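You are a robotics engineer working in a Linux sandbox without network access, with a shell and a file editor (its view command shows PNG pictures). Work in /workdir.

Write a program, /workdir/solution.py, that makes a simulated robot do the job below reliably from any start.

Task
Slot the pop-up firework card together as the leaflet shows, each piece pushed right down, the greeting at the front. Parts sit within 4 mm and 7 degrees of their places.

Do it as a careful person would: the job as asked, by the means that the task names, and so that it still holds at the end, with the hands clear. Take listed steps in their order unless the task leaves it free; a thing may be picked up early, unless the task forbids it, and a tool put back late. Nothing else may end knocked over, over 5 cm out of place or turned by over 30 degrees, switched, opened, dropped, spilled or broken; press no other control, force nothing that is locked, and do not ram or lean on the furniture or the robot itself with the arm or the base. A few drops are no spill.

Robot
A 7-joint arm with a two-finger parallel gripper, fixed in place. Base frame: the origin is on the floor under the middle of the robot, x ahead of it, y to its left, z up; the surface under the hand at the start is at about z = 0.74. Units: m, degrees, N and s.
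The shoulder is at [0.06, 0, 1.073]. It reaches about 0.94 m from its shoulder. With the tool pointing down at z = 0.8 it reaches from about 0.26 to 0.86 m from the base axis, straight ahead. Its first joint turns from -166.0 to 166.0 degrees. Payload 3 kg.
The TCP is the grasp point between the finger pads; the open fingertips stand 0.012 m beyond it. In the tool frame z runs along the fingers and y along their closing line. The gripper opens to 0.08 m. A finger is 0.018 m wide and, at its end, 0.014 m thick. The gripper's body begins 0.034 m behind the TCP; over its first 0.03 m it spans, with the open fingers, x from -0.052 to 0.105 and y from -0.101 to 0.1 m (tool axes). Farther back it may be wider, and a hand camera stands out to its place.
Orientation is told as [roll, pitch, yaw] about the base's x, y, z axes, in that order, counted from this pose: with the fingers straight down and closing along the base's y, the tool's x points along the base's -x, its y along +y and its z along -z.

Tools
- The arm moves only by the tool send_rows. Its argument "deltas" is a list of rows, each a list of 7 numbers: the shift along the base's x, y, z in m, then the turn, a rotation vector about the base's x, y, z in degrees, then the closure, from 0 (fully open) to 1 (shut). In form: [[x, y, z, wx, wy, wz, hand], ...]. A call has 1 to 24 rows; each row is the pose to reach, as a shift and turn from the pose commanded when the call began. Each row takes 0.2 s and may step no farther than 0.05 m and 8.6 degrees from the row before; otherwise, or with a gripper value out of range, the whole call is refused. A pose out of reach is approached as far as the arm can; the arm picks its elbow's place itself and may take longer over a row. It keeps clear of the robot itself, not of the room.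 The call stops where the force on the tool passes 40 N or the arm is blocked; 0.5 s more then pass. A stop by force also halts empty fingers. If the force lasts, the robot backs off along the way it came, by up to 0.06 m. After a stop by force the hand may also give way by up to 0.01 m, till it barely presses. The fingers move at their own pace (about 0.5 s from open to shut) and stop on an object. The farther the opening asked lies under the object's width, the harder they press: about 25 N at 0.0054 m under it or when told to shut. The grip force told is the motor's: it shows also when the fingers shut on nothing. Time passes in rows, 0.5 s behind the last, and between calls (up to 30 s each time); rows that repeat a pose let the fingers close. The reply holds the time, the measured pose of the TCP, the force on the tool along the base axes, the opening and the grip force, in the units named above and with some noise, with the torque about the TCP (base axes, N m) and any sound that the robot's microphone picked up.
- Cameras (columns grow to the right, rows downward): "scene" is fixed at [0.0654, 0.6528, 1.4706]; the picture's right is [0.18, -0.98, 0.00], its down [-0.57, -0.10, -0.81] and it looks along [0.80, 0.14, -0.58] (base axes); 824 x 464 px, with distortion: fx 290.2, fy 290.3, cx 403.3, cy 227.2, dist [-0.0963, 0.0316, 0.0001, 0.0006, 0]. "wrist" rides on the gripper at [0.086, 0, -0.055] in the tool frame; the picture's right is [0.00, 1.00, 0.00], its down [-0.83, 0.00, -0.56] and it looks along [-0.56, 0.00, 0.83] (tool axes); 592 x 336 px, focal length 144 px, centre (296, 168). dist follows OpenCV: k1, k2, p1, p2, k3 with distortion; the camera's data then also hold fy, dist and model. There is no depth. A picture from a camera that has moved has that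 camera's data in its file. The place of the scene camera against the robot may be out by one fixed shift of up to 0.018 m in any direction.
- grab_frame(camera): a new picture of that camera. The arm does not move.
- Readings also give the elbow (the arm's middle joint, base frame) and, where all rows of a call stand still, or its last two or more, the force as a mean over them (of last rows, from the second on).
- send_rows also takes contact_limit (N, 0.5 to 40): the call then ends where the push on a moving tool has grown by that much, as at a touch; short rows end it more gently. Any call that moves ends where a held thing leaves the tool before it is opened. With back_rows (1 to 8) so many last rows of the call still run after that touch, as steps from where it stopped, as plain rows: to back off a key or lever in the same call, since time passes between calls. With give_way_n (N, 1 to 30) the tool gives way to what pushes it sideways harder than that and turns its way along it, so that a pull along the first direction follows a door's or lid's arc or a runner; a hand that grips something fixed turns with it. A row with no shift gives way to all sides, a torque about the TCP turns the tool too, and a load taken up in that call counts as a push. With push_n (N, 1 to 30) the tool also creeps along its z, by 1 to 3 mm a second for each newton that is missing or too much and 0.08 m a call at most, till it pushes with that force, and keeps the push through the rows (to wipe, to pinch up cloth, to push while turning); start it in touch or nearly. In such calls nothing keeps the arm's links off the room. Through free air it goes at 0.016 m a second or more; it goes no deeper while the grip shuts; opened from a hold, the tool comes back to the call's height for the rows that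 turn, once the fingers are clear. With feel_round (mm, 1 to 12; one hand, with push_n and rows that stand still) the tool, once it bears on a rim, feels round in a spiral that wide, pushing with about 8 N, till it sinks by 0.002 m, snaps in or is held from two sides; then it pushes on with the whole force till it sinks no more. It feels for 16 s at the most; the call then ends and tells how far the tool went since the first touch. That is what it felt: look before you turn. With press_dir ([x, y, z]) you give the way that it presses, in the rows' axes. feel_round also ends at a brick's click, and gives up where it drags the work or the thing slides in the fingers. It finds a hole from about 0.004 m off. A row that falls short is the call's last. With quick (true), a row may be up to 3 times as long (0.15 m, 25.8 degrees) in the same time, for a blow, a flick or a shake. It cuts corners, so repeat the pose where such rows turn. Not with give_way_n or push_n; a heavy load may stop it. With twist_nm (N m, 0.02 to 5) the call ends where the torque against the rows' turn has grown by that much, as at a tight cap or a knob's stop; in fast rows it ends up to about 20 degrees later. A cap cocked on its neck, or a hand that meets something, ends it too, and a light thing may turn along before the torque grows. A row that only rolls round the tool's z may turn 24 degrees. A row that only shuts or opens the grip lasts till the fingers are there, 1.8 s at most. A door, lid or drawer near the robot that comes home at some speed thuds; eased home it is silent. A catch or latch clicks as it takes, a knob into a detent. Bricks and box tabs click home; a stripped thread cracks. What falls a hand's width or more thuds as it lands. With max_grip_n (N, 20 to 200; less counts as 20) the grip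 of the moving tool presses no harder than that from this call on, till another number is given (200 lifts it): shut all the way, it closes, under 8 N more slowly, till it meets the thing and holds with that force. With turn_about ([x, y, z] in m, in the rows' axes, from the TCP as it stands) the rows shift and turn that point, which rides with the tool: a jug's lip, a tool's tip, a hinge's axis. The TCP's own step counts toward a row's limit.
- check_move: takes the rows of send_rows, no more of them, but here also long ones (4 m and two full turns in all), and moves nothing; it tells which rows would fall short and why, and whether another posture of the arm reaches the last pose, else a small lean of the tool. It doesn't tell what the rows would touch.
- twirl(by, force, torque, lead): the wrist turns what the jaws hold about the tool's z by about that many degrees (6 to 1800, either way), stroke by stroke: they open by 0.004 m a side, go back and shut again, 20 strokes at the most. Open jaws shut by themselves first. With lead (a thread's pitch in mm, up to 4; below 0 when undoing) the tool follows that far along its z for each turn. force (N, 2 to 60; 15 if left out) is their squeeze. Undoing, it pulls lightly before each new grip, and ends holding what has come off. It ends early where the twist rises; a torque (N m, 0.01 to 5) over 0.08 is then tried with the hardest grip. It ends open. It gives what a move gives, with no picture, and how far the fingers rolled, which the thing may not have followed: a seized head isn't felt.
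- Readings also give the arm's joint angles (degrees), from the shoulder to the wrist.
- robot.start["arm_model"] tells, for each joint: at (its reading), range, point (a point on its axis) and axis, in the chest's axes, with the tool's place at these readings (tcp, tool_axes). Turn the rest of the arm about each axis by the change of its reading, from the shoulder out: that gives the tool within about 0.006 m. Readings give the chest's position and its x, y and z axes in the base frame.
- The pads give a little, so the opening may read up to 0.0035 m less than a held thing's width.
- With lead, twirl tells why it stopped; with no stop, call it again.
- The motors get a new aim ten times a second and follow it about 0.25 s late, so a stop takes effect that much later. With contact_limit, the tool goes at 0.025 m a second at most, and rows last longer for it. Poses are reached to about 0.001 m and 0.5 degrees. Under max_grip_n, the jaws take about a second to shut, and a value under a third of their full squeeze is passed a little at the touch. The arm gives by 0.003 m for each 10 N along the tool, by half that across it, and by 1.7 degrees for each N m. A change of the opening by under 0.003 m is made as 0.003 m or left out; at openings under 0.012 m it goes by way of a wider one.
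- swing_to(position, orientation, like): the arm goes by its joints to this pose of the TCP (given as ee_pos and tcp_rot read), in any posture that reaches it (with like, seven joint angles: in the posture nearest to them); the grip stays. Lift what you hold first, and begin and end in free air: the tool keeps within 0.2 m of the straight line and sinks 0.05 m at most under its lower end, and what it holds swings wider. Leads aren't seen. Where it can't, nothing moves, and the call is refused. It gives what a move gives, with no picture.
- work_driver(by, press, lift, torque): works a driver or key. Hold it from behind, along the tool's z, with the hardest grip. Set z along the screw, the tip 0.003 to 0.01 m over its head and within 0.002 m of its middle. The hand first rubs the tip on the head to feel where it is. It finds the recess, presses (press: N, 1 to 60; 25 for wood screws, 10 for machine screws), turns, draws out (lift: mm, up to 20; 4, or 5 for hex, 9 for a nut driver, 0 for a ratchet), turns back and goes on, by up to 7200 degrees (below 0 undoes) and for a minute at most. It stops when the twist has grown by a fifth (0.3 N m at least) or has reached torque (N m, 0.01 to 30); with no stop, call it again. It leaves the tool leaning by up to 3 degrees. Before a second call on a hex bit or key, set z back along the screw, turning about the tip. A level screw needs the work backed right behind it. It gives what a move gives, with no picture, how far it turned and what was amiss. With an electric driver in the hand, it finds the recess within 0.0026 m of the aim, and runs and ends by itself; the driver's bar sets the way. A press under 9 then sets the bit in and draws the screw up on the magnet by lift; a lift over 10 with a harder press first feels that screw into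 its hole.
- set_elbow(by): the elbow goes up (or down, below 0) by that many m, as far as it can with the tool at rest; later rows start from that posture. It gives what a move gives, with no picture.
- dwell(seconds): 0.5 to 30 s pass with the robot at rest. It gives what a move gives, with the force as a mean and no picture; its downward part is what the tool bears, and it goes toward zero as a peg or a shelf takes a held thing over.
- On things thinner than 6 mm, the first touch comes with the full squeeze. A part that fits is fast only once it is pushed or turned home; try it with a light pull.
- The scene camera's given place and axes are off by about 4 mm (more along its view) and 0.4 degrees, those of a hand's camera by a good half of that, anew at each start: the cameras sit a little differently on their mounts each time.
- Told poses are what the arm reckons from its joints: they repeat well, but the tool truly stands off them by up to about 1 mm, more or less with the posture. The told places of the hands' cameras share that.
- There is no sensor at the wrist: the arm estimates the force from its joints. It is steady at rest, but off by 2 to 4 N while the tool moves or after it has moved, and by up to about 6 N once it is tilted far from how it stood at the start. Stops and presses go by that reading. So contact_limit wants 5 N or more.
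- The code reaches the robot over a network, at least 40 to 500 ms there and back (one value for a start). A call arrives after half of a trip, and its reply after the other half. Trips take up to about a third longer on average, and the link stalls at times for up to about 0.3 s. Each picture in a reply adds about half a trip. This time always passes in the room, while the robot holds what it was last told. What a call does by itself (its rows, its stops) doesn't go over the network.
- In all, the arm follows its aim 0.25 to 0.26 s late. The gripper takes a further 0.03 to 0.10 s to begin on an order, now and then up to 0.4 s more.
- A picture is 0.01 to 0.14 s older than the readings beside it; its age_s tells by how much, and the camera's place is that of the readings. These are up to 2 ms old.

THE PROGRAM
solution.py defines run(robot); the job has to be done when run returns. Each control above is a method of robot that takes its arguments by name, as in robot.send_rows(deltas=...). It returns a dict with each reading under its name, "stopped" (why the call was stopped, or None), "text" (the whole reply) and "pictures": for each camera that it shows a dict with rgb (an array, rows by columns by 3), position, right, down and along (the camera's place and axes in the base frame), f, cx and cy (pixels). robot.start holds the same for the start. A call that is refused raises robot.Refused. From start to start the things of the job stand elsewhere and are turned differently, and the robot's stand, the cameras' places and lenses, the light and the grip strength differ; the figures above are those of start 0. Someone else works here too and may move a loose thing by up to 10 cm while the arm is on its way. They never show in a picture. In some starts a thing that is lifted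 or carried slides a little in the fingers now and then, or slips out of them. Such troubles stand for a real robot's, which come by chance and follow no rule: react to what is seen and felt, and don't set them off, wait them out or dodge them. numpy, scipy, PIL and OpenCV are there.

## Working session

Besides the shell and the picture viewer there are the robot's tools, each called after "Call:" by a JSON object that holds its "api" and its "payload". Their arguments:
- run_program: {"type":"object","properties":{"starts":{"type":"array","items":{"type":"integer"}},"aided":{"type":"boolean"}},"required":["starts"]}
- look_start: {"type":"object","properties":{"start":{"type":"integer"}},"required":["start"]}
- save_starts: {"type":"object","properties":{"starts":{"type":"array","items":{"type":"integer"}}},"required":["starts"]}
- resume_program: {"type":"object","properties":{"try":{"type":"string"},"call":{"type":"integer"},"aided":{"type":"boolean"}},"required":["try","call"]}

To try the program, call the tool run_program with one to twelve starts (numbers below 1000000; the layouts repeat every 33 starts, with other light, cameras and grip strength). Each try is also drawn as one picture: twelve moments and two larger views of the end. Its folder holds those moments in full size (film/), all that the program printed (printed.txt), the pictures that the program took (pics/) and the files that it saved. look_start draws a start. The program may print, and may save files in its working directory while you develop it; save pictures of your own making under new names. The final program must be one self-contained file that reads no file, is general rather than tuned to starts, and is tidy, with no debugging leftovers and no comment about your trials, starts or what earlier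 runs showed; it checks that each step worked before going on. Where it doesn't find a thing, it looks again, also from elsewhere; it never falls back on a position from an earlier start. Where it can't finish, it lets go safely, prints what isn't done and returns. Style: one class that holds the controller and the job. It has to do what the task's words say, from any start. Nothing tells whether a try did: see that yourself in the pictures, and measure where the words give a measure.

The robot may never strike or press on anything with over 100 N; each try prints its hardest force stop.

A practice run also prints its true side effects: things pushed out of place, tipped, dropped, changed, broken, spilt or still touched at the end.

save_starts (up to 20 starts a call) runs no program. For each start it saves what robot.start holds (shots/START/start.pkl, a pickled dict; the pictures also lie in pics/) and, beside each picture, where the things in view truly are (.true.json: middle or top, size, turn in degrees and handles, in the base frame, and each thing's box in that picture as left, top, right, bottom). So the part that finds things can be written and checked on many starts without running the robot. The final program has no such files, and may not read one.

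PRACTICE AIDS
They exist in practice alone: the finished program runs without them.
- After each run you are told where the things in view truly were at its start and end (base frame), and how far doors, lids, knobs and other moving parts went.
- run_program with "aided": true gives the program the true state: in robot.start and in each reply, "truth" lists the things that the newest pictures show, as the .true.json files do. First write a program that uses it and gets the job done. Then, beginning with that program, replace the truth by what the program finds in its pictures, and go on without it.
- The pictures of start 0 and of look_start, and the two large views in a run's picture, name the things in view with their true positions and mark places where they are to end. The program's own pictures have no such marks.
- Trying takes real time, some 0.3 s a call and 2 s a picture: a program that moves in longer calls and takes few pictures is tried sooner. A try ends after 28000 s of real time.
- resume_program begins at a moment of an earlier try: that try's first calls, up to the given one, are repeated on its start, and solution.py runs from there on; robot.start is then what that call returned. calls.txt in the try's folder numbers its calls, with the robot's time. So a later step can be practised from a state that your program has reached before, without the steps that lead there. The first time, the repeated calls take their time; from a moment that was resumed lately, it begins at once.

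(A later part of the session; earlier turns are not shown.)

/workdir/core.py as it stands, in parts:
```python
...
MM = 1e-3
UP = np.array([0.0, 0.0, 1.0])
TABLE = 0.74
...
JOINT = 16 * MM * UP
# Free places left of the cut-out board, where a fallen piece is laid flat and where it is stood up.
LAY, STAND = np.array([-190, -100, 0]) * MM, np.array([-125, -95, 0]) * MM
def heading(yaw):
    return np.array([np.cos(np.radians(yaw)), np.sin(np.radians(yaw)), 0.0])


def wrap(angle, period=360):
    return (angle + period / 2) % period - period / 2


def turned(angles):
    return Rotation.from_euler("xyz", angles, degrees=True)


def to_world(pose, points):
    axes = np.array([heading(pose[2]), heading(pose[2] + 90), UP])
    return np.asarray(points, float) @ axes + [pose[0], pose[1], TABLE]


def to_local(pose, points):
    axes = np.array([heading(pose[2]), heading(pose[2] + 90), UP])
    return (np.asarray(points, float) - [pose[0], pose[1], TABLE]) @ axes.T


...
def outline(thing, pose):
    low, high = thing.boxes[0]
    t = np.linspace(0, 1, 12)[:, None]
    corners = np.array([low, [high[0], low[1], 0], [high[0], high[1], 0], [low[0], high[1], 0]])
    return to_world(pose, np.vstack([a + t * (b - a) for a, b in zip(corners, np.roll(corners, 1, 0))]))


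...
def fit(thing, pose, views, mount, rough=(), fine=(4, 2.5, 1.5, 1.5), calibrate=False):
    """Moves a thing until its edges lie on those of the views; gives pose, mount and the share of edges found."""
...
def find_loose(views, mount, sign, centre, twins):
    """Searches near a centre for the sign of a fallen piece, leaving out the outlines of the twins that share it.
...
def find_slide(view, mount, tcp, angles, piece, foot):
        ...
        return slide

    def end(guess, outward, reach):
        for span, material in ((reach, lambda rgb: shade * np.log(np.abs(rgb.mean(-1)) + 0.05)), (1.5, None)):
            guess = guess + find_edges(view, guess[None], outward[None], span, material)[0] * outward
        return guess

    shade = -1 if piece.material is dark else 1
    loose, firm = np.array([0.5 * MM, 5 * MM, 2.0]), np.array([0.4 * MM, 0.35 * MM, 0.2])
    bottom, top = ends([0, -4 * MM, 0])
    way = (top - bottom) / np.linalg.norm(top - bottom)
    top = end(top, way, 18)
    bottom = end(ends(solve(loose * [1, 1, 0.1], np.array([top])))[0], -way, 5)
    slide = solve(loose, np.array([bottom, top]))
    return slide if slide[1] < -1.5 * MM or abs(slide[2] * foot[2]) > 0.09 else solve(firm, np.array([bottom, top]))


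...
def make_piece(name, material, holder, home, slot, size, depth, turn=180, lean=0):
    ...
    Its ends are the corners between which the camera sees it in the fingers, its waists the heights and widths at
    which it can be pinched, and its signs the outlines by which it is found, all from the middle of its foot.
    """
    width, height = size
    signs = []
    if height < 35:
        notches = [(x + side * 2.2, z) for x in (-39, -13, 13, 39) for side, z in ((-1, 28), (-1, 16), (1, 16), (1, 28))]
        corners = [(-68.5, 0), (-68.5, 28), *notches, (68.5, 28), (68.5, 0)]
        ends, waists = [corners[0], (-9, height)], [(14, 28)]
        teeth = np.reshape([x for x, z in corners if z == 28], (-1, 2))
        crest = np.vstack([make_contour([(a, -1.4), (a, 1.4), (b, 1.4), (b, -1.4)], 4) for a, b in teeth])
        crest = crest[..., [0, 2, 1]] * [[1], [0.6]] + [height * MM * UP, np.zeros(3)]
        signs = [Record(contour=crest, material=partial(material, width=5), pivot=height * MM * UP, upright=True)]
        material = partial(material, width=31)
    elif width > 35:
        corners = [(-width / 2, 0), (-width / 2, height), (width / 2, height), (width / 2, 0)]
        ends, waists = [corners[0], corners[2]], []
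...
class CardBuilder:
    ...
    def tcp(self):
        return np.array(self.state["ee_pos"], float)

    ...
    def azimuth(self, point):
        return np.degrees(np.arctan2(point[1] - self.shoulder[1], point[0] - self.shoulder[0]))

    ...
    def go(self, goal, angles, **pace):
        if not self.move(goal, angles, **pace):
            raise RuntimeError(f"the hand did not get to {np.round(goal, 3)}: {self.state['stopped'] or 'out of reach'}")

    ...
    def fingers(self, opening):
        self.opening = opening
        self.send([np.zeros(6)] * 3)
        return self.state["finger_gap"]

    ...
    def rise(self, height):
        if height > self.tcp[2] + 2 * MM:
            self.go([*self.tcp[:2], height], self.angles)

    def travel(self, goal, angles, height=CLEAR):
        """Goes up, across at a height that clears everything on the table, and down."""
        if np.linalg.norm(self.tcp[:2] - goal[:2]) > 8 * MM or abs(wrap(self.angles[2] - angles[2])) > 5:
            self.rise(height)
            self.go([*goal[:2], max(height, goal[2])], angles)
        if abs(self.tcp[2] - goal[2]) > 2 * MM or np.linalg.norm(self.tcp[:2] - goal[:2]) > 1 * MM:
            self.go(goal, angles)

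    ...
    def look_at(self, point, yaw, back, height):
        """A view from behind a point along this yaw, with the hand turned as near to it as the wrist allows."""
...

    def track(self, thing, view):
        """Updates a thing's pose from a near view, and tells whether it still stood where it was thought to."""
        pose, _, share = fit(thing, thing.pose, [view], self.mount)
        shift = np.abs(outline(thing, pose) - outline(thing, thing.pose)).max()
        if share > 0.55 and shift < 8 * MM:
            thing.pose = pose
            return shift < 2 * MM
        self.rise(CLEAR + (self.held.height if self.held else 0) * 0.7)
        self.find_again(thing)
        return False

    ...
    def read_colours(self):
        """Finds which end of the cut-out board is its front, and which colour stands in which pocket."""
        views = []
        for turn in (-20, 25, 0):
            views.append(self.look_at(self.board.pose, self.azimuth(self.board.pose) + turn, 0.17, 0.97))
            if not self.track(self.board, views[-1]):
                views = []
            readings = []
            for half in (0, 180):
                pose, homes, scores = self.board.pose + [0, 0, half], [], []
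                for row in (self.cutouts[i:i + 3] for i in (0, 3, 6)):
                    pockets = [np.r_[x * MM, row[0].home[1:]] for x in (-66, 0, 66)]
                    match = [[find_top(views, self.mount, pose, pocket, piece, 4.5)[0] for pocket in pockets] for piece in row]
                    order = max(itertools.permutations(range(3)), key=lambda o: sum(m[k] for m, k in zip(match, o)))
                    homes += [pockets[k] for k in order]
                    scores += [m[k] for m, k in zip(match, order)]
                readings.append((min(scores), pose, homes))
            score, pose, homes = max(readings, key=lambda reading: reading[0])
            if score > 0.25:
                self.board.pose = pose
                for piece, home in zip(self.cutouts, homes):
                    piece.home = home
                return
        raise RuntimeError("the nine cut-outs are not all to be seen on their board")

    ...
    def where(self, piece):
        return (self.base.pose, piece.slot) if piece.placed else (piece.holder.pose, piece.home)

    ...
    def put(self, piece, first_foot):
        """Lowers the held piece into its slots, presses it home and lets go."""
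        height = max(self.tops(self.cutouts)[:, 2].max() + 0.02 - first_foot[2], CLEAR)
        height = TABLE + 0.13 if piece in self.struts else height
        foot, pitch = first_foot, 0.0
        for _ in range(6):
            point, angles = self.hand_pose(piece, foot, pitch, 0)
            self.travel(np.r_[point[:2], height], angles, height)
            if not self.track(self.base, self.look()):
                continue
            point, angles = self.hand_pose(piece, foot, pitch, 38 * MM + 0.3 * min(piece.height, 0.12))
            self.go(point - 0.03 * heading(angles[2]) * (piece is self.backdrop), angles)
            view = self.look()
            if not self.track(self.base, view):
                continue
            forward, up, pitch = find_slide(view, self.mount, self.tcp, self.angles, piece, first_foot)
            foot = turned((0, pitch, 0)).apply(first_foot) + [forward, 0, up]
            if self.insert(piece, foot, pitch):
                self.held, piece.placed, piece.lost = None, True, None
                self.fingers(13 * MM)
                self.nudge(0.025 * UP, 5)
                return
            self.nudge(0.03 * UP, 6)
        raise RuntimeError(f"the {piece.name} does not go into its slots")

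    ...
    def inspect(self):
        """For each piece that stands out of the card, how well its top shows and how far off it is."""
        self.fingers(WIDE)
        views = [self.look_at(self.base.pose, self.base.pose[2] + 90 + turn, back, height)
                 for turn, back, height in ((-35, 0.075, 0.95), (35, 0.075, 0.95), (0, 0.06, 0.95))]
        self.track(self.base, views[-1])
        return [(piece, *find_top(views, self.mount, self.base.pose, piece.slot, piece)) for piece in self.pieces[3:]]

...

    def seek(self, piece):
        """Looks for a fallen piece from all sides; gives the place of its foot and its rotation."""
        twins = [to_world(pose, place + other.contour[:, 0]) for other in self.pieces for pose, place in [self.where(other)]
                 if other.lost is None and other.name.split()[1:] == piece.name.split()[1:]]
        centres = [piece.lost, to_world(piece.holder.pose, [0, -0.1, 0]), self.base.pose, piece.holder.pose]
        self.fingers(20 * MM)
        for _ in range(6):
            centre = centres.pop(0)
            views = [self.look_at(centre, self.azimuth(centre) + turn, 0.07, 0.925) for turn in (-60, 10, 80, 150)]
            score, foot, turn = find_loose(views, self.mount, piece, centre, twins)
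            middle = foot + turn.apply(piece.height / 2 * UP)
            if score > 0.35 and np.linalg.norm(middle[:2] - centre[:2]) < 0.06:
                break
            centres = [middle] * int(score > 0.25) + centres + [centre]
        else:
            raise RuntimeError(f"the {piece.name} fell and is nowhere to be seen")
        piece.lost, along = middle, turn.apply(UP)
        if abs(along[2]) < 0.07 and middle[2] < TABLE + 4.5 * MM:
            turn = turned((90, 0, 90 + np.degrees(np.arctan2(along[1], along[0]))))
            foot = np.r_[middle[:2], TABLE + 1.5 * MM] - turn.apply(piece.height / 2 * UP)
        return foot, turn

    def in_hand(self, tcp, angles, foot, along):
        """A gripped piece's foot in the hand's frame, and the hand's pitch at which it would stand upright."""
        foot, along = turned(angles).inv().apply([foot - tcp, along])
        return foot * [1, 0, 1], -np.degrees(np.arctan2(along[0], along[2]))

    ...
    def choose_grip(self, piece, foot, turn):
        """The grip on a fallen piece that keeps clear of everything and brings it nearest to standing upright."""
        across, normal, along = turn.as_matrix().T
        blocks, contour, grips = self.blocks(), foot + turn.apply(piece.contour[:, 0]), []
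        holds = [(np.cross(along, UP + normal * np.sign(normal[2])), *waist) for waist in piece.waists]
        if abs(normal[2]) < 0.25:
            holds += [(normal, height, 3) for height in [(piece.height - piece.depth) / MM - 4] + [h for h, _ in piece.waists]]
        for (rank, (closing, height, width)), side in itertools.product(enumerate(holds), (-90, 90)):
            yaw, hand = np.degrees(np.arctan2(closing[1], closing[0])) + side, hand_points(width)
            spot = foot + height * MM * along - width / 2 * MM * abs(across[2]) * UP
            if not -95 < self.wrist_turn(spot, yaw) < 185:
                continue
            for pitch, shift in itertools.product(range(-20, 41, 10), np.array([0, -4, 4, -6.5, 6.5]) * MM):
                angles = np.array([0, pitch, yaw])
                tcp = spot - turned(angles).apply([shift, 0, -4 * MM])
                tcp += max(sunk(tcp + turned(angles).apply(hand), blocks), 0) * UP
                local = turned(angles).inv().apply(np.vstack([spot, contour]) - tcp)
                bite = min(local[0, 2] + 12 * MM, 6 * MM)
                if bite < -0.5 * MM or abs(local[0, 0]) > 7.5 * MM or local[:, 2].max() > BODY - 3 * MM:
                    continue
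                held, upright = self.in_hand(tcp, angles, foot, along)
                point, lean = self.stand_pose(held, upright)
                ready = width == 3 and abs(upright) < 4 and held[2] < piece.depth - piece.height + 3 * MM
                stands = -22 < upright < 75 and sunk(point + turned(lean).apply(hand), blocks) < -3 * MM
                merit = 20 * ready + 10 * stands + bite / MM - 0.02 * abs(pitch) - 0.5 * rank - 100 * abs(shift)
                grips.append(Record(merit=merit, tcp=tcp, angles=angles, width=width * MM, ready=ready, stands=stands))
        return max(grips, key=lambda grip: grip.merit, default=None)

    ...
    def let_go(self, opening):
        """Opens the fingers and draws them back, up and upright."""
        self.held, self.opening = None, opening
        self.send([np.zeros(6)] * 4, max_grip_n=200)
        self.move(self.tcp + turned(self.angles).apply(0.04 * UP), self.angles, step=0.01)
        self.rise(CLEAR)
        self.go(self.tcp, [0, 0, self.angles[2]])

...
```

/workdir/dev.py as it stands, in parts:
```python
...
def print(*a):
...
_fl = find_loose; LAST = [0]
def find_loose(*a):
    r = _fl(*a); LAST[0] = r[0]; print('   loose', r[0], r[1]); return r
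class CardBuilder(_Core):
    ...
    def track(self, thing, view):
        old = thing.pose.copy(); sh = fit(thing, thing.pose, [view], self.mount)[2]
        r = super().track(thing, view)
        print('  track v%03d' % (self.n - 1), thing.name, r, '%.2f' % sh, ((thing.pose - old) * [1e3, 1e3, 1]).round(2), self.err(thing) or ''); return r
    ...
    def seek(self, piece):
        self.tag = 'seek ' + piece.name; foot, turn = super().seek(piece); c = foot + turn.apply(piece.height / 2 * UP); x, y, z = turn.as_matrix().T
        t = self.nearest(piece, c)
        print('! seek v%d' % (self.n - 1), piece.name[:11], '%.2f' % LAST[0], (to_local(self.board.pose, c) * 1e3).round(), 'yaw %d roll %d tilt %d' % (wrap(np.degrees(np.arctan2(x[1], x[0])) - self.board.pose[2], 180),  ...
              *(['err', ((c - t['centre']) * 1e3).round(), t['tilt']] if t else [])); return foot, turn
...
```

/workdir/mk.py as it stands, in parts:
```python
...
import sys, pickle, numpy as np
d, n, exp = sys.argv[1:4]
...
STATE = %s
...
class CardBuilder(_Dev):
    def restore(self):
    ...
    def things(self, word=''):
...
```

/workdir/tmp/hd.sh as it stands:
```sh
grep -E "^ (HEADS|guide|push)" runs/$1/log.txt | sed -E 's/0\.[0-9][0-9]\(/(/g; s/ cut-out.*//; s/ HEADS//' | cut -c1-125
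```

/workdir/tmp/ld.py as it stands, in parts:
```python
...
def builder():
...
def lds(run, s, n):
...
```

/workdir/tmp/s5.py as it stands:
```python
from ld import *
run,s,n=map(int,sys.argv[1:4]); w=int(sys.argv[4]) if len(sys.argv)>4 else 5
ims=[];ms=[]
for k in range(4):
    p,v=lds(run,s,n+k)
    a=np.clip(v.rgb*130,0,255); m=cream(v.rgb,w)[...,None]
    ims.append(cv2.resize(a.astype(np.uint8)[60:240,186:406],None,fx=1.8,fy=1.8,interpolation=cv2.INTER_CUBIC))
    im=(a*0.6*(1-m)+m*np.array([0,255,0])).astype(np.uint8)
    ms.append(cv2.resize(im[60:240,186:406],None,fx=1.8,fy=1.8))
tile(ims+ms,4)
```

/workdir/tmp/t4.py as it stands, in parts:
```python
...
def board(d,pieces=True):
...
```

View /workdir/tmp/m.png

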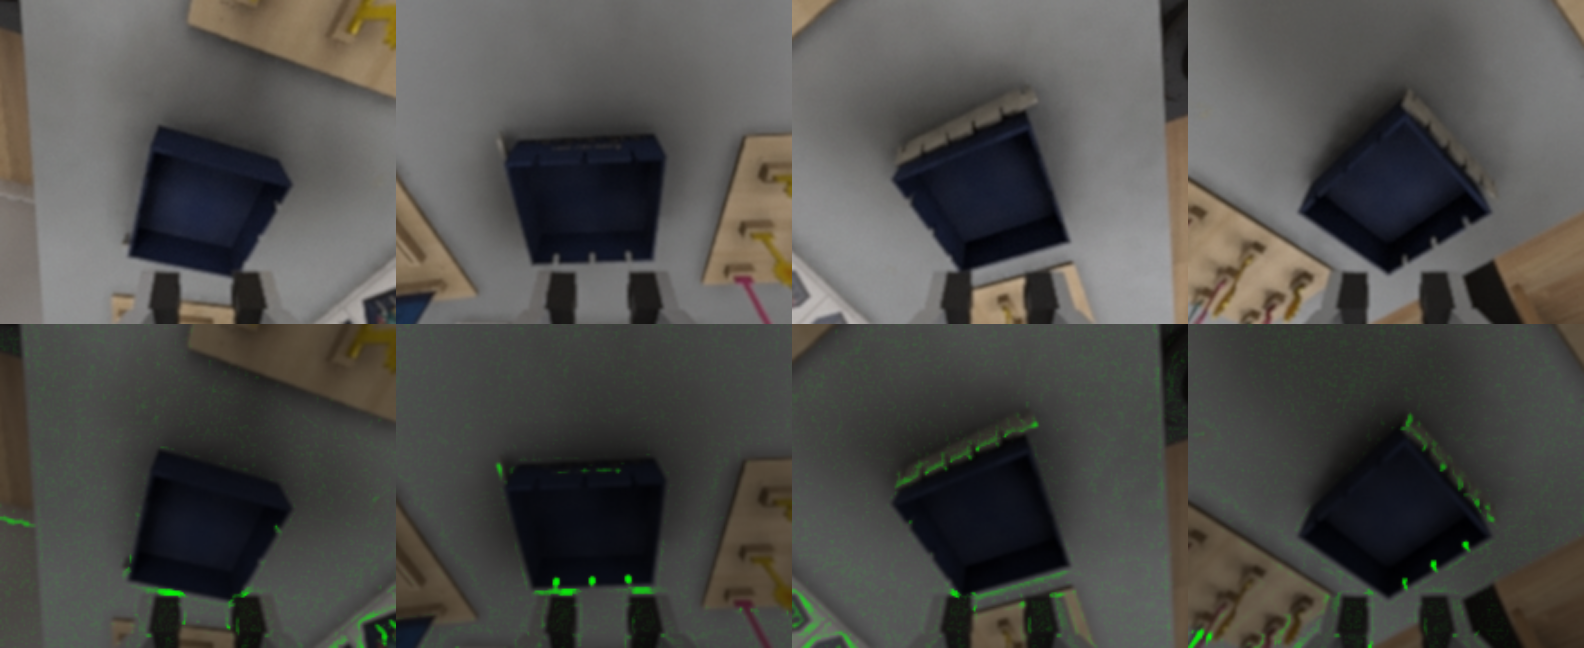

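```bash
cd /workdir; tail -2 runs/038_start19/calls.txt; cat > tmp/e11.py <<'E'
    def build(self):
        self.restore(); self.fingers(0)
        for c, yaw, z in (((0.668, 0.194), 50, 0.768), ((0.704, 0.152), 51, 0.777)):
            way = heading(yaw + 90); p = np.array([*c, z + 0.012 - 0.004])
            self.travel(p - 0.016 * way + 0.02 * UP, (0, 0, yaw + 90)); self.go(p - 0.016 * way, (0, 0, yaw + 90), step=0.004)
            self.go(p + 0.002 * way, (0, 0, yaw + 90), step=0.002); self.rise(0.86)
            self.fingers(0.02)
            for turn in (-60, 10, 80, 150): self.look_at(p, self.azimuth(p) + turn, 0.07, 0.925)
            print('! v', self.n - 4, [(t['centre'], t['yaw'], t['tilt']) for t in self.things('card strut')]); self.fingers(0)
E
python3 mk.py 034_start19 0 tmp/e11.py
```

```text
119 171.6 s send_rows
120 171.6 s grab_frame
state call 47
```

Call:
{"api": "resume_program", "payload": {"try": "038_start19", "call": 120, "aided": true}}

```text
start 19: the program ran to its end; ended at 231 s after 38 calls; force stops 0; side effects: none; picture: runs/039_start19/film.png
truly, at the start (base frame, m): pop-up card base middle [0.565, 0.304, 0.765], turned -125.0 degrees; slotted card strut middle [0.738, 0.15, 0.763], turned 52.0 degrees; slotted card strut middle [0.785, 0.114, 0.763], turned 52.0 degrees; slotted card strut middle [0.832, 0.077, 0.763], turned 52.0 degrees; short firework cut-out middle [0.368, 0.47, 0.781], turned -45.0 degrees; short firework cut-out middle [0.415, 0.423, 0.781], turned -45.0 degrees; short firework cut-out middle [0.322, 0.517, 0.781], turned -45.0 degrees; medium firework cut-out middle [0.468, 0.476, 0.794], turned -45.0 degrees; medium firework cut-out middle [0.375, 0.57, 0.794], turned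 -45.0 degrees; medium firework cut-out middle [0.421, 0.523, 0.794], turned -45.0 degrees; tall firework cut-out middle [0.429, 0.624, 0.807], turned -45.0 degrees; tall firework cut-out middle [0.522, 0.53, 0.807], turned -45.0 degrees; tall firework cut-out middle [0.476, 0.577, 0.807], turned -45.0 degrees; night sky backdrop middle [0.86, 0.21, 0.818], turned -38.0 degrees
truly, at the end (base frame, m): pop-up card base middle [0.565, 0.304, 0.765], turned -45.0 degrees; slotted card strut middle [0.614, 0.249, 0.754], turned 47.0 degrees; slotted card strut middle [0.655, 0.205, 0.741], turned 50.0 degrees; slotted card strut middle [0.691, 0.163, 0.747], turned 51.0 degrees; short firework cut-out middle [0.368, 0.47, 0.781], turned -45.0 degrees; short firework cut-out middle [0.415, 0.423, 0.781], turned -45.0 degrees; short firework cut-out middle [0.322, 0.517, 0.781], turned -45.0 degrees; medium firework cut-out middle [0.468, 0.476, 0.794], turned -45.0 degrees; medium firework cut-out middle [0.375, 0.57, 0.794], turned -45.0 degrees; medium firework cut-out middle [0.421, 0.523, 0.794], turned -45.0 degrees; tall firework cut-out middle [0.429, 0.624, 0.807], turned -45.0 degrees; tall firework cut-out middle [0.522, 0.53, 0.807], turned -45.0 degrees; tall firework cut-out middle [0.476, 0.577, 0.807], turned -45.0 degrees; night sky backdrop middle [0.858, 0.211, 0.818], turned -38.0 degrees; strut board middle [0.808, 0.147, 0.751], turned -38.0 degrees; pop-up card leaflet middle [0.847, 0.537, 0.873], turned -51.0 degrees
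! v 0 [([0.614, 0.249, 0.754], 47.0, 14), ([0.655, 0.205, 0.741], 50.0, 90), ([0.704, 0.152, 0.763], 51.0, 0)]
! v 4 [([0.614, 0.249, 0.754], 47.0, 14), ([0.655, 0.205, 0.741], 50.0, 90), ([0.691, 0.163, 0.747], 51.0, 114)]
```

```bash
cd /workdir/tmp; python3 s5.py 39 19 4 31
```

```text
(no output)
```

View /workdir/tmp/m.png

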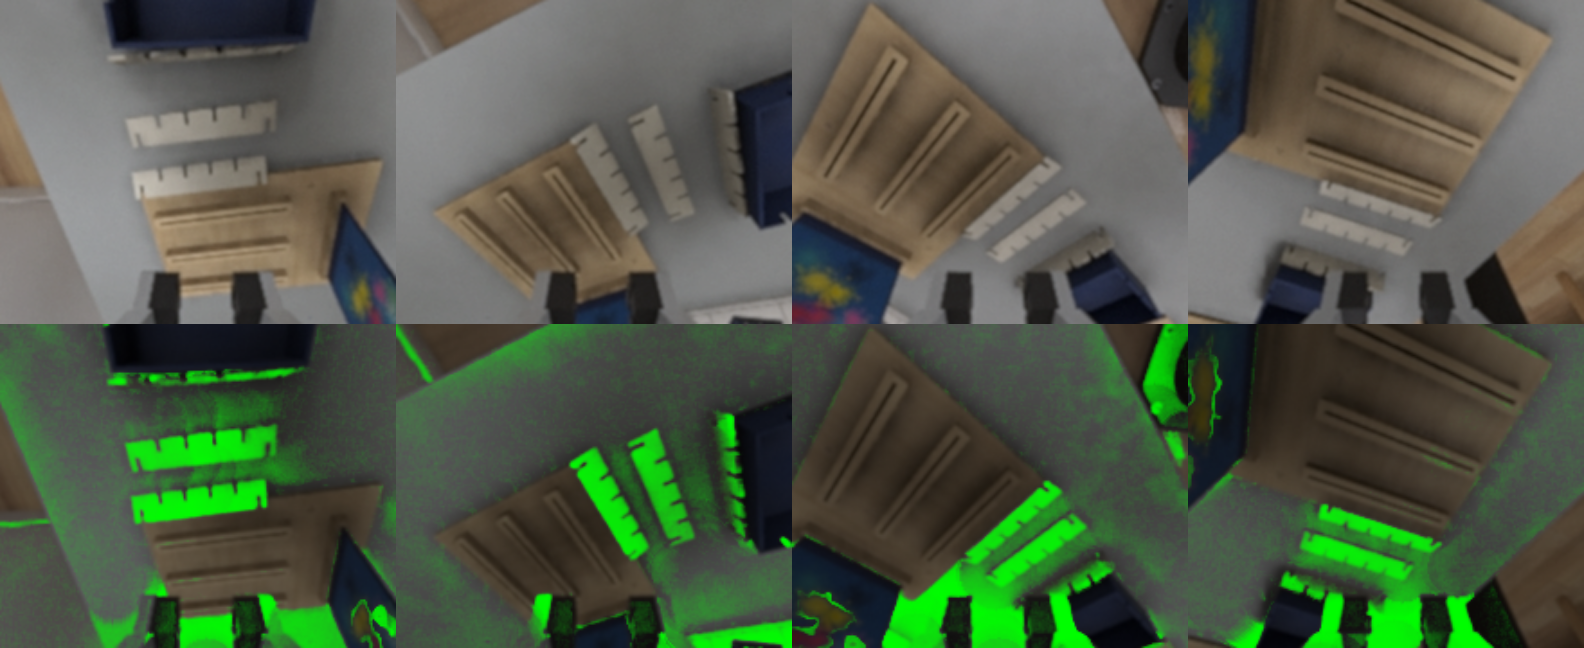

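```bash
cd /workdir; cat > tmp/s6.py <<'E'
from ld import *
import time
b=builder(); piece=b.struts[0]
def pose_of(t):
    r=turned((0,0,t['yaw']))*turned((-t['tilt'],0,0)); return np.array(t['centre'])-r.apply(0.014*UP), r
for run,s,n,i in [(39,19,0,1),(39,19,4,1),(39,19,4,2),(39,19,0,0),(38,19,6,0)]:
    ps=[lds(run,s,n+k) for k in range(4)]; p=ps[0][0]; views=[v for _,v in ps]
    ts=[t for t in p['truth'] if 'card strut' in t['name']]; t=ts[i]
    c=np.mean([v.place for v in views],0)
    for sign in piece.signs:
        twins=[f+r.apply(sign.contour[:,0]) for o in ts if o is not t for f,r in [pose_of(o)]]
        t0=time.time(); sc,foot,turn=find_loose(views,p['mount'],sign,c,twins)
        mid=foot+turn.apply(0.014*UP); x=turn.apply([1,0,0]); z=turn.apply(UP)
        e=(mid-t['centre'])*1e3
        print(run,s,n,sign.upright,'%.2f'%sc,'err along %.1f across %.1f up %.1f'%(e@x,e@np.cross(UP,x),e[2]),'yaw %.1f'%wrap(np.degrees(np.arctan2(x[1],x[0]))-t['yaw'],180),'pitch %.1f'%np.degrees(np.arcsin(x[2])),'top way',z.round(2),pose_of(t)[1].apply(UP).round(2),'%.1fs'%(time.time()-t0))
E
cd tmp; python3 s6.py
```

```text
39 19 0 True 0.14 err along -79.7 across -14.3 up 158.5 yaw -21.1 pitch -25.0 top way [0.37 0.21 0.91] [-0.77  0.64  0.  ] 1.9s
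39 19 0 False 0.39 err along 0.5 across -1.6 up 3.1 yaw 0.1 pitch -0.2 top way [-0.77  0.64  0.05] [-0.77  0.64  0.  ] 2.2s
39 19 4 True 0.07 err along 67.5 across -64.5 up -2.7 yaw 81.2 pitch 7.6 top way [-0.08  0.1   0.99] [-0.77  0.64  0.  ] 1.8s
39 19 4 False 0.43 err along 0.4 across -1.6 up 3.9 yaw 0.1 pitch -0.1 top way [-0.77  0.64  0.02] [-0.77  0.64  0.  ] 2.0s
39 19 4 True 0.07 err along -12.9 across 63.6 up -8.4 yaw 80.0 pitch -8.8 top way [-0.1   0.12  0.99] [-0.71  0.57 -0.41] 1.8s
39 19 4 False 0.49 err along 0.0 across -3.2 up 2.7 yaw 0.6 pitch -0.2 top way [-0.72  0.58 -0.38] [-0.71  0.57 -0.41] 2.1s
39 19 0 True 0.17 err along 77.7 across 141.7 up 143.9 yaw 19.5 pitch 24.5 top way [0.15 0.39 0.91] [-0.18  0.16  0.97] 1.7s
39 19 0 False 0.13 err along 15.5 across -50.8 up 105.7 yaw -19.0 pitch -49.3 top way [-0.35  0.93  0.11] [-0.18  0.16  0.97] 2.3s
38 19 6 True 0.17 err along -77.0 across 5.3 up 153.4 yaw -13.4 pitch -22.0 top way [0.33 0.18 0.93] [-0.18  0.16  0.97] 2.0s
38 19 6 False 0.17 err along 92.7 across -39.7 up 73.4 yaw 11.7 pitch -33.5 top way [-0.9   0.27 -0.35] [-0.18  0.16  0.97] 2.3s
```

```bash
cd /workdir; python3 - <<'E'
s=open('core.py').read()
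def rep(a,b,n=1):
    global s
    assert s.count(a)>=1,(a,s.count(a))
    s=s.replace(a,b)
# seek
a=s.index('    def seek(self, piece):'); b=s.index('    def in_hand(')
s=s[:a]+'''    def twins(self, piece, sign):
        """The outlines of the pieces in their places that show the same sign as this one."""
        return [to_world(pose, place + turned((0, 0, other.turn)).apply(mark.contour[:, 0]))
                for other in self.pieces for pose, place in [self.where(other)] for mark in other.signs
                if other.lost is None and other.name.split()[1:] == piece.name.split()[1:] and mark.upright == sign.upright]

    def seek(self, piece):
        """Looks for a fallen piece from all sides; gives the place of its foot and its rotation."""
        centres = [piece.lost, to_world(piece.holder.pose, [0, -0.1, 0]), self.base.pose, piece.holder.pose]
        self.fingers(20 * MM)
        for _ in range(6):
            centre = centres.pop(0)
            views = [self.look_at(centre, self.azimuth(centre) + turn, 0.07, 0.925) for turn in (-60, 10, 80, 150)]
            finds = [(score * (1.3 if sign.upright else 1), foot, turn) for sign in piece.signs
                     for score, foot, turn in [find_loose(views, self.mount, sign, centre, self.twins(piece, sign))]]
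            score, foot, turn = max(finds, key=lambda find: find[0])
            middle = foot + turn.apply(piece.height / 2 * UP)
            if score > 0.3 and np.linalg.norm(middle[:2] - centre[:2]) < 0.06:
                break
            centres = [middle] * int(score > 0.25) + centres + [centre]
        else:
            raise RuntimeError(f"the {piece.name} fell and is nowhere to be seen")
        piece.lost, along = middle, turn.apply(UP)
        if abs(along[2]) < 0.07 and middle[2] < TABLE + 6.5 * MM:
            turn = turned((90, 0, 90 + np.degrees(np.arctan2(along[1], along[0]))))
            foot = np.r_[middle[:2], TABLE + 1.5 * MM] - turn.apply(piece.height / 2 * UP)
        return foot, turn

'''+s[b:]
rep("ends, waists = [corners[0], (-9, height)], [(14, 28)]","ends, waists = [corners[0], (-9, height)], []")
rep('''            for pitch, shift in itertools.product(range(-20, 41, 10), np.array([0, -4, 4, -6.5, 6.5]) * MM):
''','''            level = np.clip(self.in_hand(spot, (0, 0, yaw), foot, along)[1] * -1, -20, 40)
            for pitch, shift in itertools.product([level, *range(-20, 41, 10)], np.array([0, -4, 4, -6.5, 6.5]) * MM):
''')
rep("ready = width == 3 and abs(upright) < 4 and","ready = width == 3 and abs(upright) < 1 and")
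# track
a=s.index('    def track(self, thing, view):'); b=s.index('        shift = np.abs(outline(thing, pose) - outline(thing, thing.pose)).max()')
s=s[:a]+'''    def track(self, thing, view, steady=2 * MM):
        """Updates a thing's pose from a near view, and tells whether it still stood where it was thought to."""
        pose, _, share = fit(thing, thing.pose, [view], self.mount)
        if share < 0.9:
            other, _, more = fit(thing, thing.pose, [view], self.mount, rough=(12, 8, 4))
            pose, share = (other, more) if more > share + 0.08 else (pose, share)
'''+s[b:]
rep("        if share > 0.55 and shift < 8 * MM:\n            thing.pose = pose\n            return shift < 2 * MM","        if share > 0.55 and shift < 12 * MM:\n            thing.pose = pose\n            return shift < steady")
rep("if not self.track(self.board, views[-1]):\n                views = []","if not self.track(self.board, views[-1], 8 * MM):\n                views = []")
open('core.py','w').write(s)
d=open('dev.py').read()
d=d.replace("def track(self, thing, view):","def track(self, thing, view, *a):").replace("super().track(thing, view)","super().track(thing, view, *a)")
d=d.replace("r = _fl(*a); LAST[0] = r[0]; print","r = _fl(*a); LAST.append(r[0]); print").replace("'%.2f' % LAST[0]","'/'.join('%.2f' % x for x in LAST[-len(piece.signs):])")
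open('dev.py','w').write(d)
E
cat > tmp/s7.py <<'E'
from ld import *
import re,glob
# compare plain and rough tracking on all logged track views
for d in sorted(glob.glob('/workdir/runs/034_*')):
    run,s=34,int(d.split('start')[1]); b=builder(); n=0
    for line in open(d+'/log.txt'):
        m=re.match(r'  track v(\d+) (base|cut-out board|strut board) ',line)
        if not m: continue
        p,v=lds(run,s,int(m[1])); k=['base','cut-out board','strut board'].index(m[2]); th=[b.base,b.board,b.rack][k]
        t=[t for t in p['truth'] if t['name'].endswith(th.name)]
        a,_,sa=fit(th,p['poses'][k],[v],p['mount']); n+=1
        if sa<0.9 and t:
            o,_,so=fit(th,p['poses'][k],[v],p['mount'],rough=(12,8,4))
            ea=(a[:2]-t[0]['centre'][:2])*1e3; eo=(o[:2]-t[0]['centre'][:2])*1e3
            if so>sa+0.04 or np.abs(ea).max()>2.5: print(s,m[1],m[2],p['tag'],'%.2f %.2f'%(sa,so),ea.round(1),eo.round(1))
    print(s,n)
E
cd tmp; python3 s7.py
```

```text
19 61
20 13
21 48
22 50
23 3
24 058 base put medium teal cut-out 0.68 0.92 [-5.1  3.1] [-1.7 -0.2]
24 059 base put medium teal cut-out 0.65 0.91 [-5.2  3. ] [-1.7 -0.4]
24 060 base put medium teal cut-out 0.62 0.90 [-5.8  3.7] [-1.8 -0.2]
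24 061 base insert medium teal cut-out 0.58 0.94 [-4.5  2.5] [-1.8 -0.2]
24 062 base insert medium teal cut-out 0.62 0.90 [-5.2  3.2] [-1.5 -0.4]
24 063 base insert medium teal cut-out 0.62 0.92 [-5.8  3.9] [-1.6 -0.2]
24 064 base insert medium teal cut-out 0.64 0.92 [-5.6  3.8] [-1.5 -0.3]
24 065 base insert medium teal cut-out 0.67 0.91 [-5.2  3.2] [-1.3 -0.7]
24 066 base insert medium teal cut-out 0.62 0.90 [-5.7  3.5] [-1.2 -0.9]
24 067 base insert medium teal cut-out 0.61 0.90 [-4.6  3.5] [-1. -0.]
24 068 base insert medium teal cut-out 0.69 0.92 [-5.3  3.8] [-1.1 -0.3]
24 40
25 7
```

```bash
cd /workdir; python3 - <<'E'
s=open('core.py').read()
def rep(a,b,n=1):
    global s
    assert s.count(a)>=1,(a,s.count(a))
    s=s.replace(a,b)
rep("level = np.clip(self.in_hand(spot, (0, 0, yaw), foot, along)[1] * -1, -20, 40)","level = np.clip(-self.in_hand(spot, (0, 0, yaw), foot, along)[1], -20, 40)")
rep("    loose, firm = np.array([0.5 * MM, 5 * MM, 2.0]), np.array([0.4 * MM, 0.35 * MM, 0.2])\n",
    "    doubt = 1 if piece.lost is None else 3\n    loose, firm = np.array([0.5 * doubt * MM, 5 * MM, 2.0]), doubt * np.array([0.4 * MM, 0.35 * MM, 0.2])\n")
rep('''        foot, pitch = first_foot, 0.0
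        for _ in range(6):
''','''        foot, pitch, asides = first_foot, 0.0, [0, 0, 1, -1, 2, -2, 3, -3, 0]
        for _ in range(9):
''')
rep("+ [forward, 0, up]\n","+ [forward + asides.pop(0) * MM, 0, up]\n")
open('core.py','w').write(s)
E
cat > tmp/stress.py <<'E'

_Dev = CardBuilder
_print = print
def print(*a): open('log.txt', 'a').write(' '.join(str(x) for x in a) + '\n')
class CardBuilder(_Dev):
    fuse = None
    def send(self, rows, **k):
        if self.held and self.fuse is not None and self.held.lost is None and not self.tag.startswith('insert'):
            if self.fuse < len(rows):
                n, self.fuse = self.fuse, None
                rows = [[*map(float, r), 1.0 if i < n else 0.9] for i, r in enumerate(list(rows)[:n + 3])]
                self.state = self.robot.send_rows(deltas=rows); self.state = self.robot.send_rows(deltas=[[0, 0, 0, 0, 0, 0, 0.9]] * 2); self.calls += 2
                piece, self.held = self.held, None; piece.lost = self.tcp; self.opening = 0.008
                print('! DROP', piece.name, 'call', self.calls + self.n, 'v', self.n, (to_local(self.base.pose, self.tcp) * 1e3).round())
                raise LookupError('dropped')
            self.fuse -= len(rows)
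        return super().send(rows, **k)
    def take(self, piece):
        self.fuse = int(self.rng.integers(3, 28 if 'cut' in piece.name else 20)) if self.rng.random() < SHARE[piece.name.split()[-1]] else None
        return super().take(piece)
    def install(self, piece):
        if piece.placed: return
        try: super().install(piece)
        except (RuntimeError, self.robot.Refused) as e:
            print('! ERROR', e)
            if self.held: self.rise(1.0); self.travel(to_world(self.board.pose, [-150, 60, 200] * np.array(MM)), self.angles, 1.0); self.let_go(0.02)
        if not piece.placed:
            print('! FAILED', piece.name); piece.placed = True; piece.lost = piece.lost if piece.lost is not None else self.tcp
    def tidy(self): self.inspect()
    def run(self):
        self.rng = np.random.default_rng(int(abs(self.tcp[0] * 1e4)) + int(self.robot.start['pictures']['wrist']['rgb'].sum() % 1000)); super().run()
SHARE = {'strut': 1, 'cut-out': 0.45, 'backdrop': 1}
E
cat core.py dev.py tmp/stress.py > solution.py; python3 -c "import solution"
```

```text
(no output)
```

Call:
{"api": "run_program", "payload": {"starts": [26,27,28,29], "aided": true}}

```text
start 26: the program ran to its end; ended at 1311 s after 823 calls; force stops 0; side effects: none; picture: runs/040_start26/film.png
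truly, at the start (base frame, m): pop-up card base middle [0.598, 0.321, 0.765], turned 85.0 degrees; slotted card strut middle [0.714, 0.212, 0.763], turned 46.0 degrees; slotted card strut middle [0.757, 0.17, 0.763], turned 46.0 degrees; slotted card strut middle [0.801, 0.129, 0.763], turned 46.0 degrees; short firework cut-out middle [0.368, 0.46, 0.781], turned -45.0 degrees; short firework cut-out middle [0.414, 0.413, 0.781], turned -45.0 degrees; short firework cut-out middle [0.321, 0.506, 0.781], turned -45.0 degrees; medium firework cut-out middle [0.467, 0.466, 0.794], turned -45.0 degrees; medium firework cut-out middle [0.374, 0.559, 0.794], turned -45.0 degrees; medium firework cut-out middle [0.421, 0.513, 0.794], turned -45.0 degrees; tall firework cut-out middle [0.428, 0.614, 0.807], turned -45.0 degrees; tall firework cut-out middle [0.522, 0.52, 0.807], turned -45.0 degrees; tall firework cut-out middle [0.475, 0.567, 0.807], turned -45.0 degrees; night sky backdrop middle [0.842, 0.259, 0.818], turned -44.0 degrees; cut-out board middle [0.421, 0.513, 0.751], turned -45.0 degrees
truly, at the end (base frame, m): pop-up card base middle [0.603, 0.327, 0.765], turned -45.0 degrees; slotted card strut middle [0.575, 0.355, 0.776], turned 45.0 degrees; slotted card strut middle [0.603, 0.327, 0.776], turned 45.0 degrees; slotted card strut middle [0.632, 0.299, 0.776], turned 45.0 degrees; short firework cut-out middle [0.548, 0.328, 0.798], turned -45.0 degrees; short firework cut-out middle [0.576, 0.299, 0.798], turned -47.0 degrees; short firework cut-out middle [0.604, 0.272, 0.798], turned -45.0 degrees; medium firework cut-out middle [0.328, 0.618, 0.741], turned -17.0 degrees; medium firework cut-out middle [0.595, 0.318, 0.811], turned -46.0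 degrees; medium firework cut-out middle [0.621, 0.289, 0.811], turned -45.0 degrees; tall firework cut-out middle [0.582, 0.361, 0.824], turned -45.0 degrees; tall firework cut-out middle [0.615, 0.338, 0.824], turned -45.0 degrees; tall firework cut-out middle [0.638, 0.306, 0.824], turned -45.0 degrees; night sky backdrop middle [0.63, 0.353, 0.835], turned -44.0 degrees; strut board middle [0.785, 0.2, 0.751], turned -43.0 degrees; cut-out board middle [0.419, 0.512, 0.751], turned -45.0 degrees

start 27: the program ran to its end; ended at 1831 s after 1739 calls; force stops 0; side effects: none; picture: runs/040_start27/film.png
truly, at the start (base frame, m): pop-up card base middle [0.568, 0.391, 0.765], turned -99.0 degrees; slotted card strut middle [0.671, 0.231, 0.763], turned 49.0 degrees; slotted card strut middle [0.716, 0.192, 0.763], turned 49.0 degrees; slotted card strut middle [0.762, 0.152, 0.763], turned 49.0 degrees; short firework cut-out middle [0.332, 0.495, 0.781], turned -45.0 degrees; short firework cut-out middle [0.379, 0.448, 0.781], turned -45.0 degrees; short firework cut-out middle [0.286, 0.542, 0.781], turned -45.0 degrees; medium firework cut-out middle [0.432, 0.501, 0.794], turned -45.0 degrees; medium firework cut-out middle [0.339, 0.595, 0.794], turned -45.0 degrees; medium firework cut-out middle [0.385, 0.548, 0.794], turned -45.0 degrees; tall firework cut-out middle [0.393, 0.649, 0.807], turned -45.0 degrees; tall firework cut-out middle [0.486, 0.556, 0.807], turned -45.0 degrees; tall firework cut-out middle [0.44, 0.602, 0.807], turned -45.0 degrees; night sky backdrop middle [0.797, 0.284, 0.818], turned -41.0 degrees
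truly, at the end (base frame, m): short firework cut-out middle [0.295, 0.664, 0.741], turned -44.0 degrees; short firework cut-out middle [0.355, 0.663, 0.761], turned -47.0 degrees; medium firework cut-out middle [0.33, 0.713, 0.741], turned -98.0 degrees; medium firework cut-out middle [0.324, 0.661, 0.749], turned 29.0 degrees; tall firework cut-out middle [0.343, 0.638, 0.755], turned -119.0 degrees; tall firework cut-out middle [0.487, 0.556, 0.807], turned -45.0 degrees; tall firework cut-out middle [0.44, 0.602, 0.807], turned -45.0 degrees; cut-out board middle [0.386, 0.547, 0.751], turned -45.0 degrees; yellow baby t-shirt middle [0.178, 0.831, 0.748], its own corners (two of the hem, then the upper outer ends) [[0.072, 0.801, 0.742], [0.077, 0.796, 0.755], [0.082, 0.902, 0.745], [0.087, 0.914, 0.749]], the middle of its top edge [0.179, 0.721, 0.761], 32% lying open

start 28: the program ran to its end; ended at 2282 s after 1939 calls; force stops 0; side effects: none; picture: runs/040_start28/film.png
truly, at the start (base frame, m): pop-up card base middle [0.615, 0.379, 0.765], turned -158.0 degrees; slotted card strut middle [0.73, 0.209, 0.763], turned 46.0 degrees; slotted card strut middle [0.774, 0.167, 0.763], turned 46.0 degrees; slotted card strut middle [0.817, 0.125, 0.763], turned 46.0 degrees; short firework cut-out middle [0.4, 0.516, 0.781], turned -46.0 degrees; short firework cut-out middle [0.445, 0.468, 0.781], turned -46.0 degrees; short firework cut-out middle [0.354, 0.564, 0.781], turned -46.0 degrees; medium firework cut-out middle [0.499, 0.52, 0.794], turned -46.0 degrees; medium firework cut-out middle [0.408, 0.616, 0.794], turned -46.0 degrees; medium firework cut-out middle [0.454, 0.568, 0.794], turned -46.0 degrees;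 tall firework cut-out middle [0.464, 0.669, 0.807], turned -46.0 degrees; tall firework cut-out middle [0.555, 0.573, 0.807], turned -46.0 degrees; tall firework cut-out middle [0.51, 0.621, 0.807], turned -46.0 degrees; night sky backdrop middle [0.859, 0.255, 0.818], turned -44.0 degrees
truly, at the end (base frame, m): pop-up card base middle [0.619, 0.375, 0.765], turned -46.0 degrees; slotted card strut middle [0.618, 0.369, 0.77], turned 38.0 degrees; slotted card strut middle [0.757, 0.177, 0.758], turned 46.0 degrees; slotted card strut middle [0.817, 0.098, 0.758], turned 46.0 degrees; short firework cut-out middle [0.471, 0.387, 0.741], turned -47.0 degrees; short firework cut-out middle [0.342, 0.74, 0.741], turned -124.0 degrees; short firework cut-out middle [0.407, 0.722, 0.748], turned -118.0 degrees; medium firework cut-out middle [0.333, 0.747, 0.744], turned -96.0 degrees; medium firework cut-out middle [0.27, 0.656, 0.755], turned -136.0 degrees; medium firework cut-out middle [0.342, 0.683, 0.743], turned 170.0 degrees; tall firework cut-out middle [0.394, 0.668, 0.754], turned 23.0 degrees; tall firework cut-out middle [0.622, 0.379, 0.769], turned -49.0 degrees; tall firework cut-out middle [0.325, 0.681, 0.746], turned -31.0 degrees; night sky backdrop middle [0.859, 0.255, 0.818], turned -44.0 degrees; strut board middle [0.801, 0.196, 0.751], turned -44.0 degrees; cut-out board middle [0.436, 0.581, 0.751], turned -42.0 degrees

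start 29: the program ran to its end; ended at 1040 s after 727 calls; force stops 0; side effects: none; picture: runs/040_start29/film.png
truly, at the start (base frame, m): pop-up card base middle [0.638, -0.177, 0.765], turned 142.0 degrees; slotted card strut middle [0.719, -0.357, 0.763], turned -29.0 degrees; slotted card strut middle [0.689, -0.409, 0.763], turned -29.0 degrees; slotted card strut middle [0.66, -0.462, 0.763], turned -29.0 degrees; short firework cut-out middle [0.644, 0.078, 0.781], turned -87.0 degrees; short firework cut-out middle [0.648, 0.013, 0.781], turned -87.0 degrees; short firework cut-out middle [0.641, 0.144, 0.781], turned -87.0 degrees; medium firework cut-out middle [0.723, 0.017, 0.794], turned -87.0 degrees; medium firework cut-out middle [0.715, 0.148, 0.794], turned -87.0 degrees; medium firework cut-out middle [0.719, 0.083, 0.794], turned -87.0 degrees; tall firework cut-out middle [0.792, 0.153, 0.807], turned -87.0 degrees; tall firework cut-out middle [0.8, 0.021, 0.807], turned -87.0 degrees; tall firework cut-out middle [0.796, 0.087, 0.807], turned -87.0 degrees; night sky backdrop middle [0.796, -0.469, 0.818], turned -119.0 degrees; cut-out board middle [0.719, 0.083, 0.751], turned -87.0 degrees
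truly, at the end (base frame, m): pop-up card base middle [0.642, -0.135, 0.765], turned -86.0 degrees; slotted card strut middle [0.64, -0.095, 0.776], turned -176.0 degrees; slotted card strut middle [0.642, -0.135, 0.776], turned -176.0 degrees; slotted card strut middle [0.645, -0.175, 0.776], turned -176.0 degrees; short firework cut-out middle [0.601, -0.098, 0.798], turned 94.0 degrees; short firework cut-out middle [0.604, -0.138, 0.798], turned -86.0 degrees; short firework cut-out middle [0.606, -0.177, 0.798], turned -86.0 degrees; medium firework cut-out middle [0.624, -0.096, 0.811], turned 94.0 degrees; medium firework cut-out middle [0.627, -0.135, 0.811], turned -86.0 degrees; medium firework cut-out middle [0.629, -0.176, 0.811], turned -86.0 degrees; tall firework cut-out middle [0.649, -0.095, 0.824], turned -86.0 degrees; tall firework cut-out middle [0.652, -0.134, 0.824], turned 94.0 degrees; tall firework cut-out middle [0.654, -0.174, 0.824], turned 94.0 degrees; night sky backdrop middle [0.662, -0.311, 0.764], turned -121.0 degrees; strut board middle [0.64, -0.374, 0.751], turned -119.0 degrees; cut-out board middle [0.719, 0.082, 0.751], turned -87.0 degrees
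```

```bash
cd /workdir; cat > tmp/sl.sh <<'E'
for d in "$@"; do echo "== $d"; grep -E "^(!|Not|Trace|FINAL)|insert False" runs/$d/log.txt | sed -E 's/ cut-out//; s/\.\]/]/; s/([0-9])\. /\1 /g; s/\[ +/[/g; s/ +/ /g; s/ merit.*//; s/insert False.*/insert False/' | uniq -c | sed -E 's/^ +1 //; s/^ +//' | cut -c1-130 | head -${N:-60}; done
E
sh tmp/sl.sh 040_start26 040_start29
```

```text
== 040_start26
! DROP left strut call 81 v 20 [161 0 70]
! seek v23 left strut 0.33/0.20 [421 -11 23] yaw -88 roll 0 tilt 0 err [-1 0 0.] 0
! grip w3 pitch 0 ready 1 stands 0
! DROP middle strut call 134 v 28 [219 -20 70]
! seek v31 middle stru 0.32/0.18 [479 -10 23] yaw -88 roll 0 tilt 0 err [-1 1 0.] 0
! grip w3 pitch 0 ready 1 stands 0
! DROP right strut call 191 v 37 [40 2 131]
! seek v44 right strut 0.33/0.25 [401 -33 24] yaw -88 roll 0 tilt 0 err [-1 0 1.] 0
! grip w3 pitch 0 ready 1 stands 0
! DROP medium yellow call 364 v 63 [-40 -12 177]
! seek v66 medium yell 0.32 [223 -20 72] yaw -9 roll 1 tilt 1 err [2 -0 1.] 1
! grip w3 pitch -1 ready 1 stands 1
9  insert False
! ERROR the medium yellow does not go into its slots
! FAILED medium yellow
! DROP backdrop call 740 v 110 [31 41 230]
! ERROR the backdrop fell and is nowhere to be seen
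! FAILED backdrop
FINAL -39,0/0 1,-1/0 41,0/0 | +1,+1/0 +1,-1/0 +0,-0/0 +1,+0/2 +0,-2/3 +2,-4/5 +2,+3/5 +1,-4/5 bd +2,-2/2
== 040_start29
! DROP left strut call 74 v 19 [224 71 70]
! seek v22 left strut 0.46/0.20 [438 -24 24] yaw 57 roll 0 tilt 0 err [1 2 1.] 1
! grip w3 pitch 0 ready 1 stands 0
insert False
! DROP middle strut call 141 v 29 [198 61 130]
! seek v32 middle stru 0.44/0.17 [412 -32 24] yaw 57 roll 0 tilt 0 err [0 2 1.] 0
! grip w3 pitch 0 ready 1 stands 0
! DROP right strut call 195 v 37 [197 60 70]
! seek v40 right strut 0.53/0.17 [461 -62 24] yaw 57 roll 0 tilt 0 err [1 2 1.] 0
! grip w3 pitch 0 ready 1 stands 0
! slip at call 250 take short pink [70 -96 100]
! seek v48 short pink 0.41 [36 -97 42] yaw -3 roll -1 tilt 2 err [-0 2 1.] 0
! grip w3 pitch 1 ready 1 stands 0
! DROP medium yellow call 371 v 61 [-149 70 125]
! seek v64 medium yell 0.49 [67 -0 55] yaw 0 roll -1 tilt 1 err [0 2 1.] 0
! grip w3 pitch 1 ready 1 stands 1
! DROP tall pink call 534 v 81 [-64 79 271]
! seek v88 tall pink c 0.57 [91 49 68] yaw -3 roll 0 tilt 1 err [-0 1 1.] 1
! grip w3 pitch 0 ready 1 stands 1
! DROP tall yellow call 599 v 93 [-128 145 152]
! seek v96 tall yellow 0.53 [74 55 67] yaw -1 roll 0 tilt 0 err [0 2 -0.] 0
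! grip w3 pitch 0 ready 1 stands 1
! DROP backdrop call 671 v 103 [127 47 292]
! seek v110 backdrop 0.38 [389 -79 23] yaw -35 roll 0 tilt 93 err [2 3 -1.] 90
! grip None
! FAILED backdrop
FINAL -39,-1/0 1,-1/0 41,-1/0 | +2,-1/0 +2,-0/0 +1,-1/0 +1,-4/5 +0,-3/5 +1,-4/5 +2,-5/5 +1,-4/5 +1,-5/5 
```

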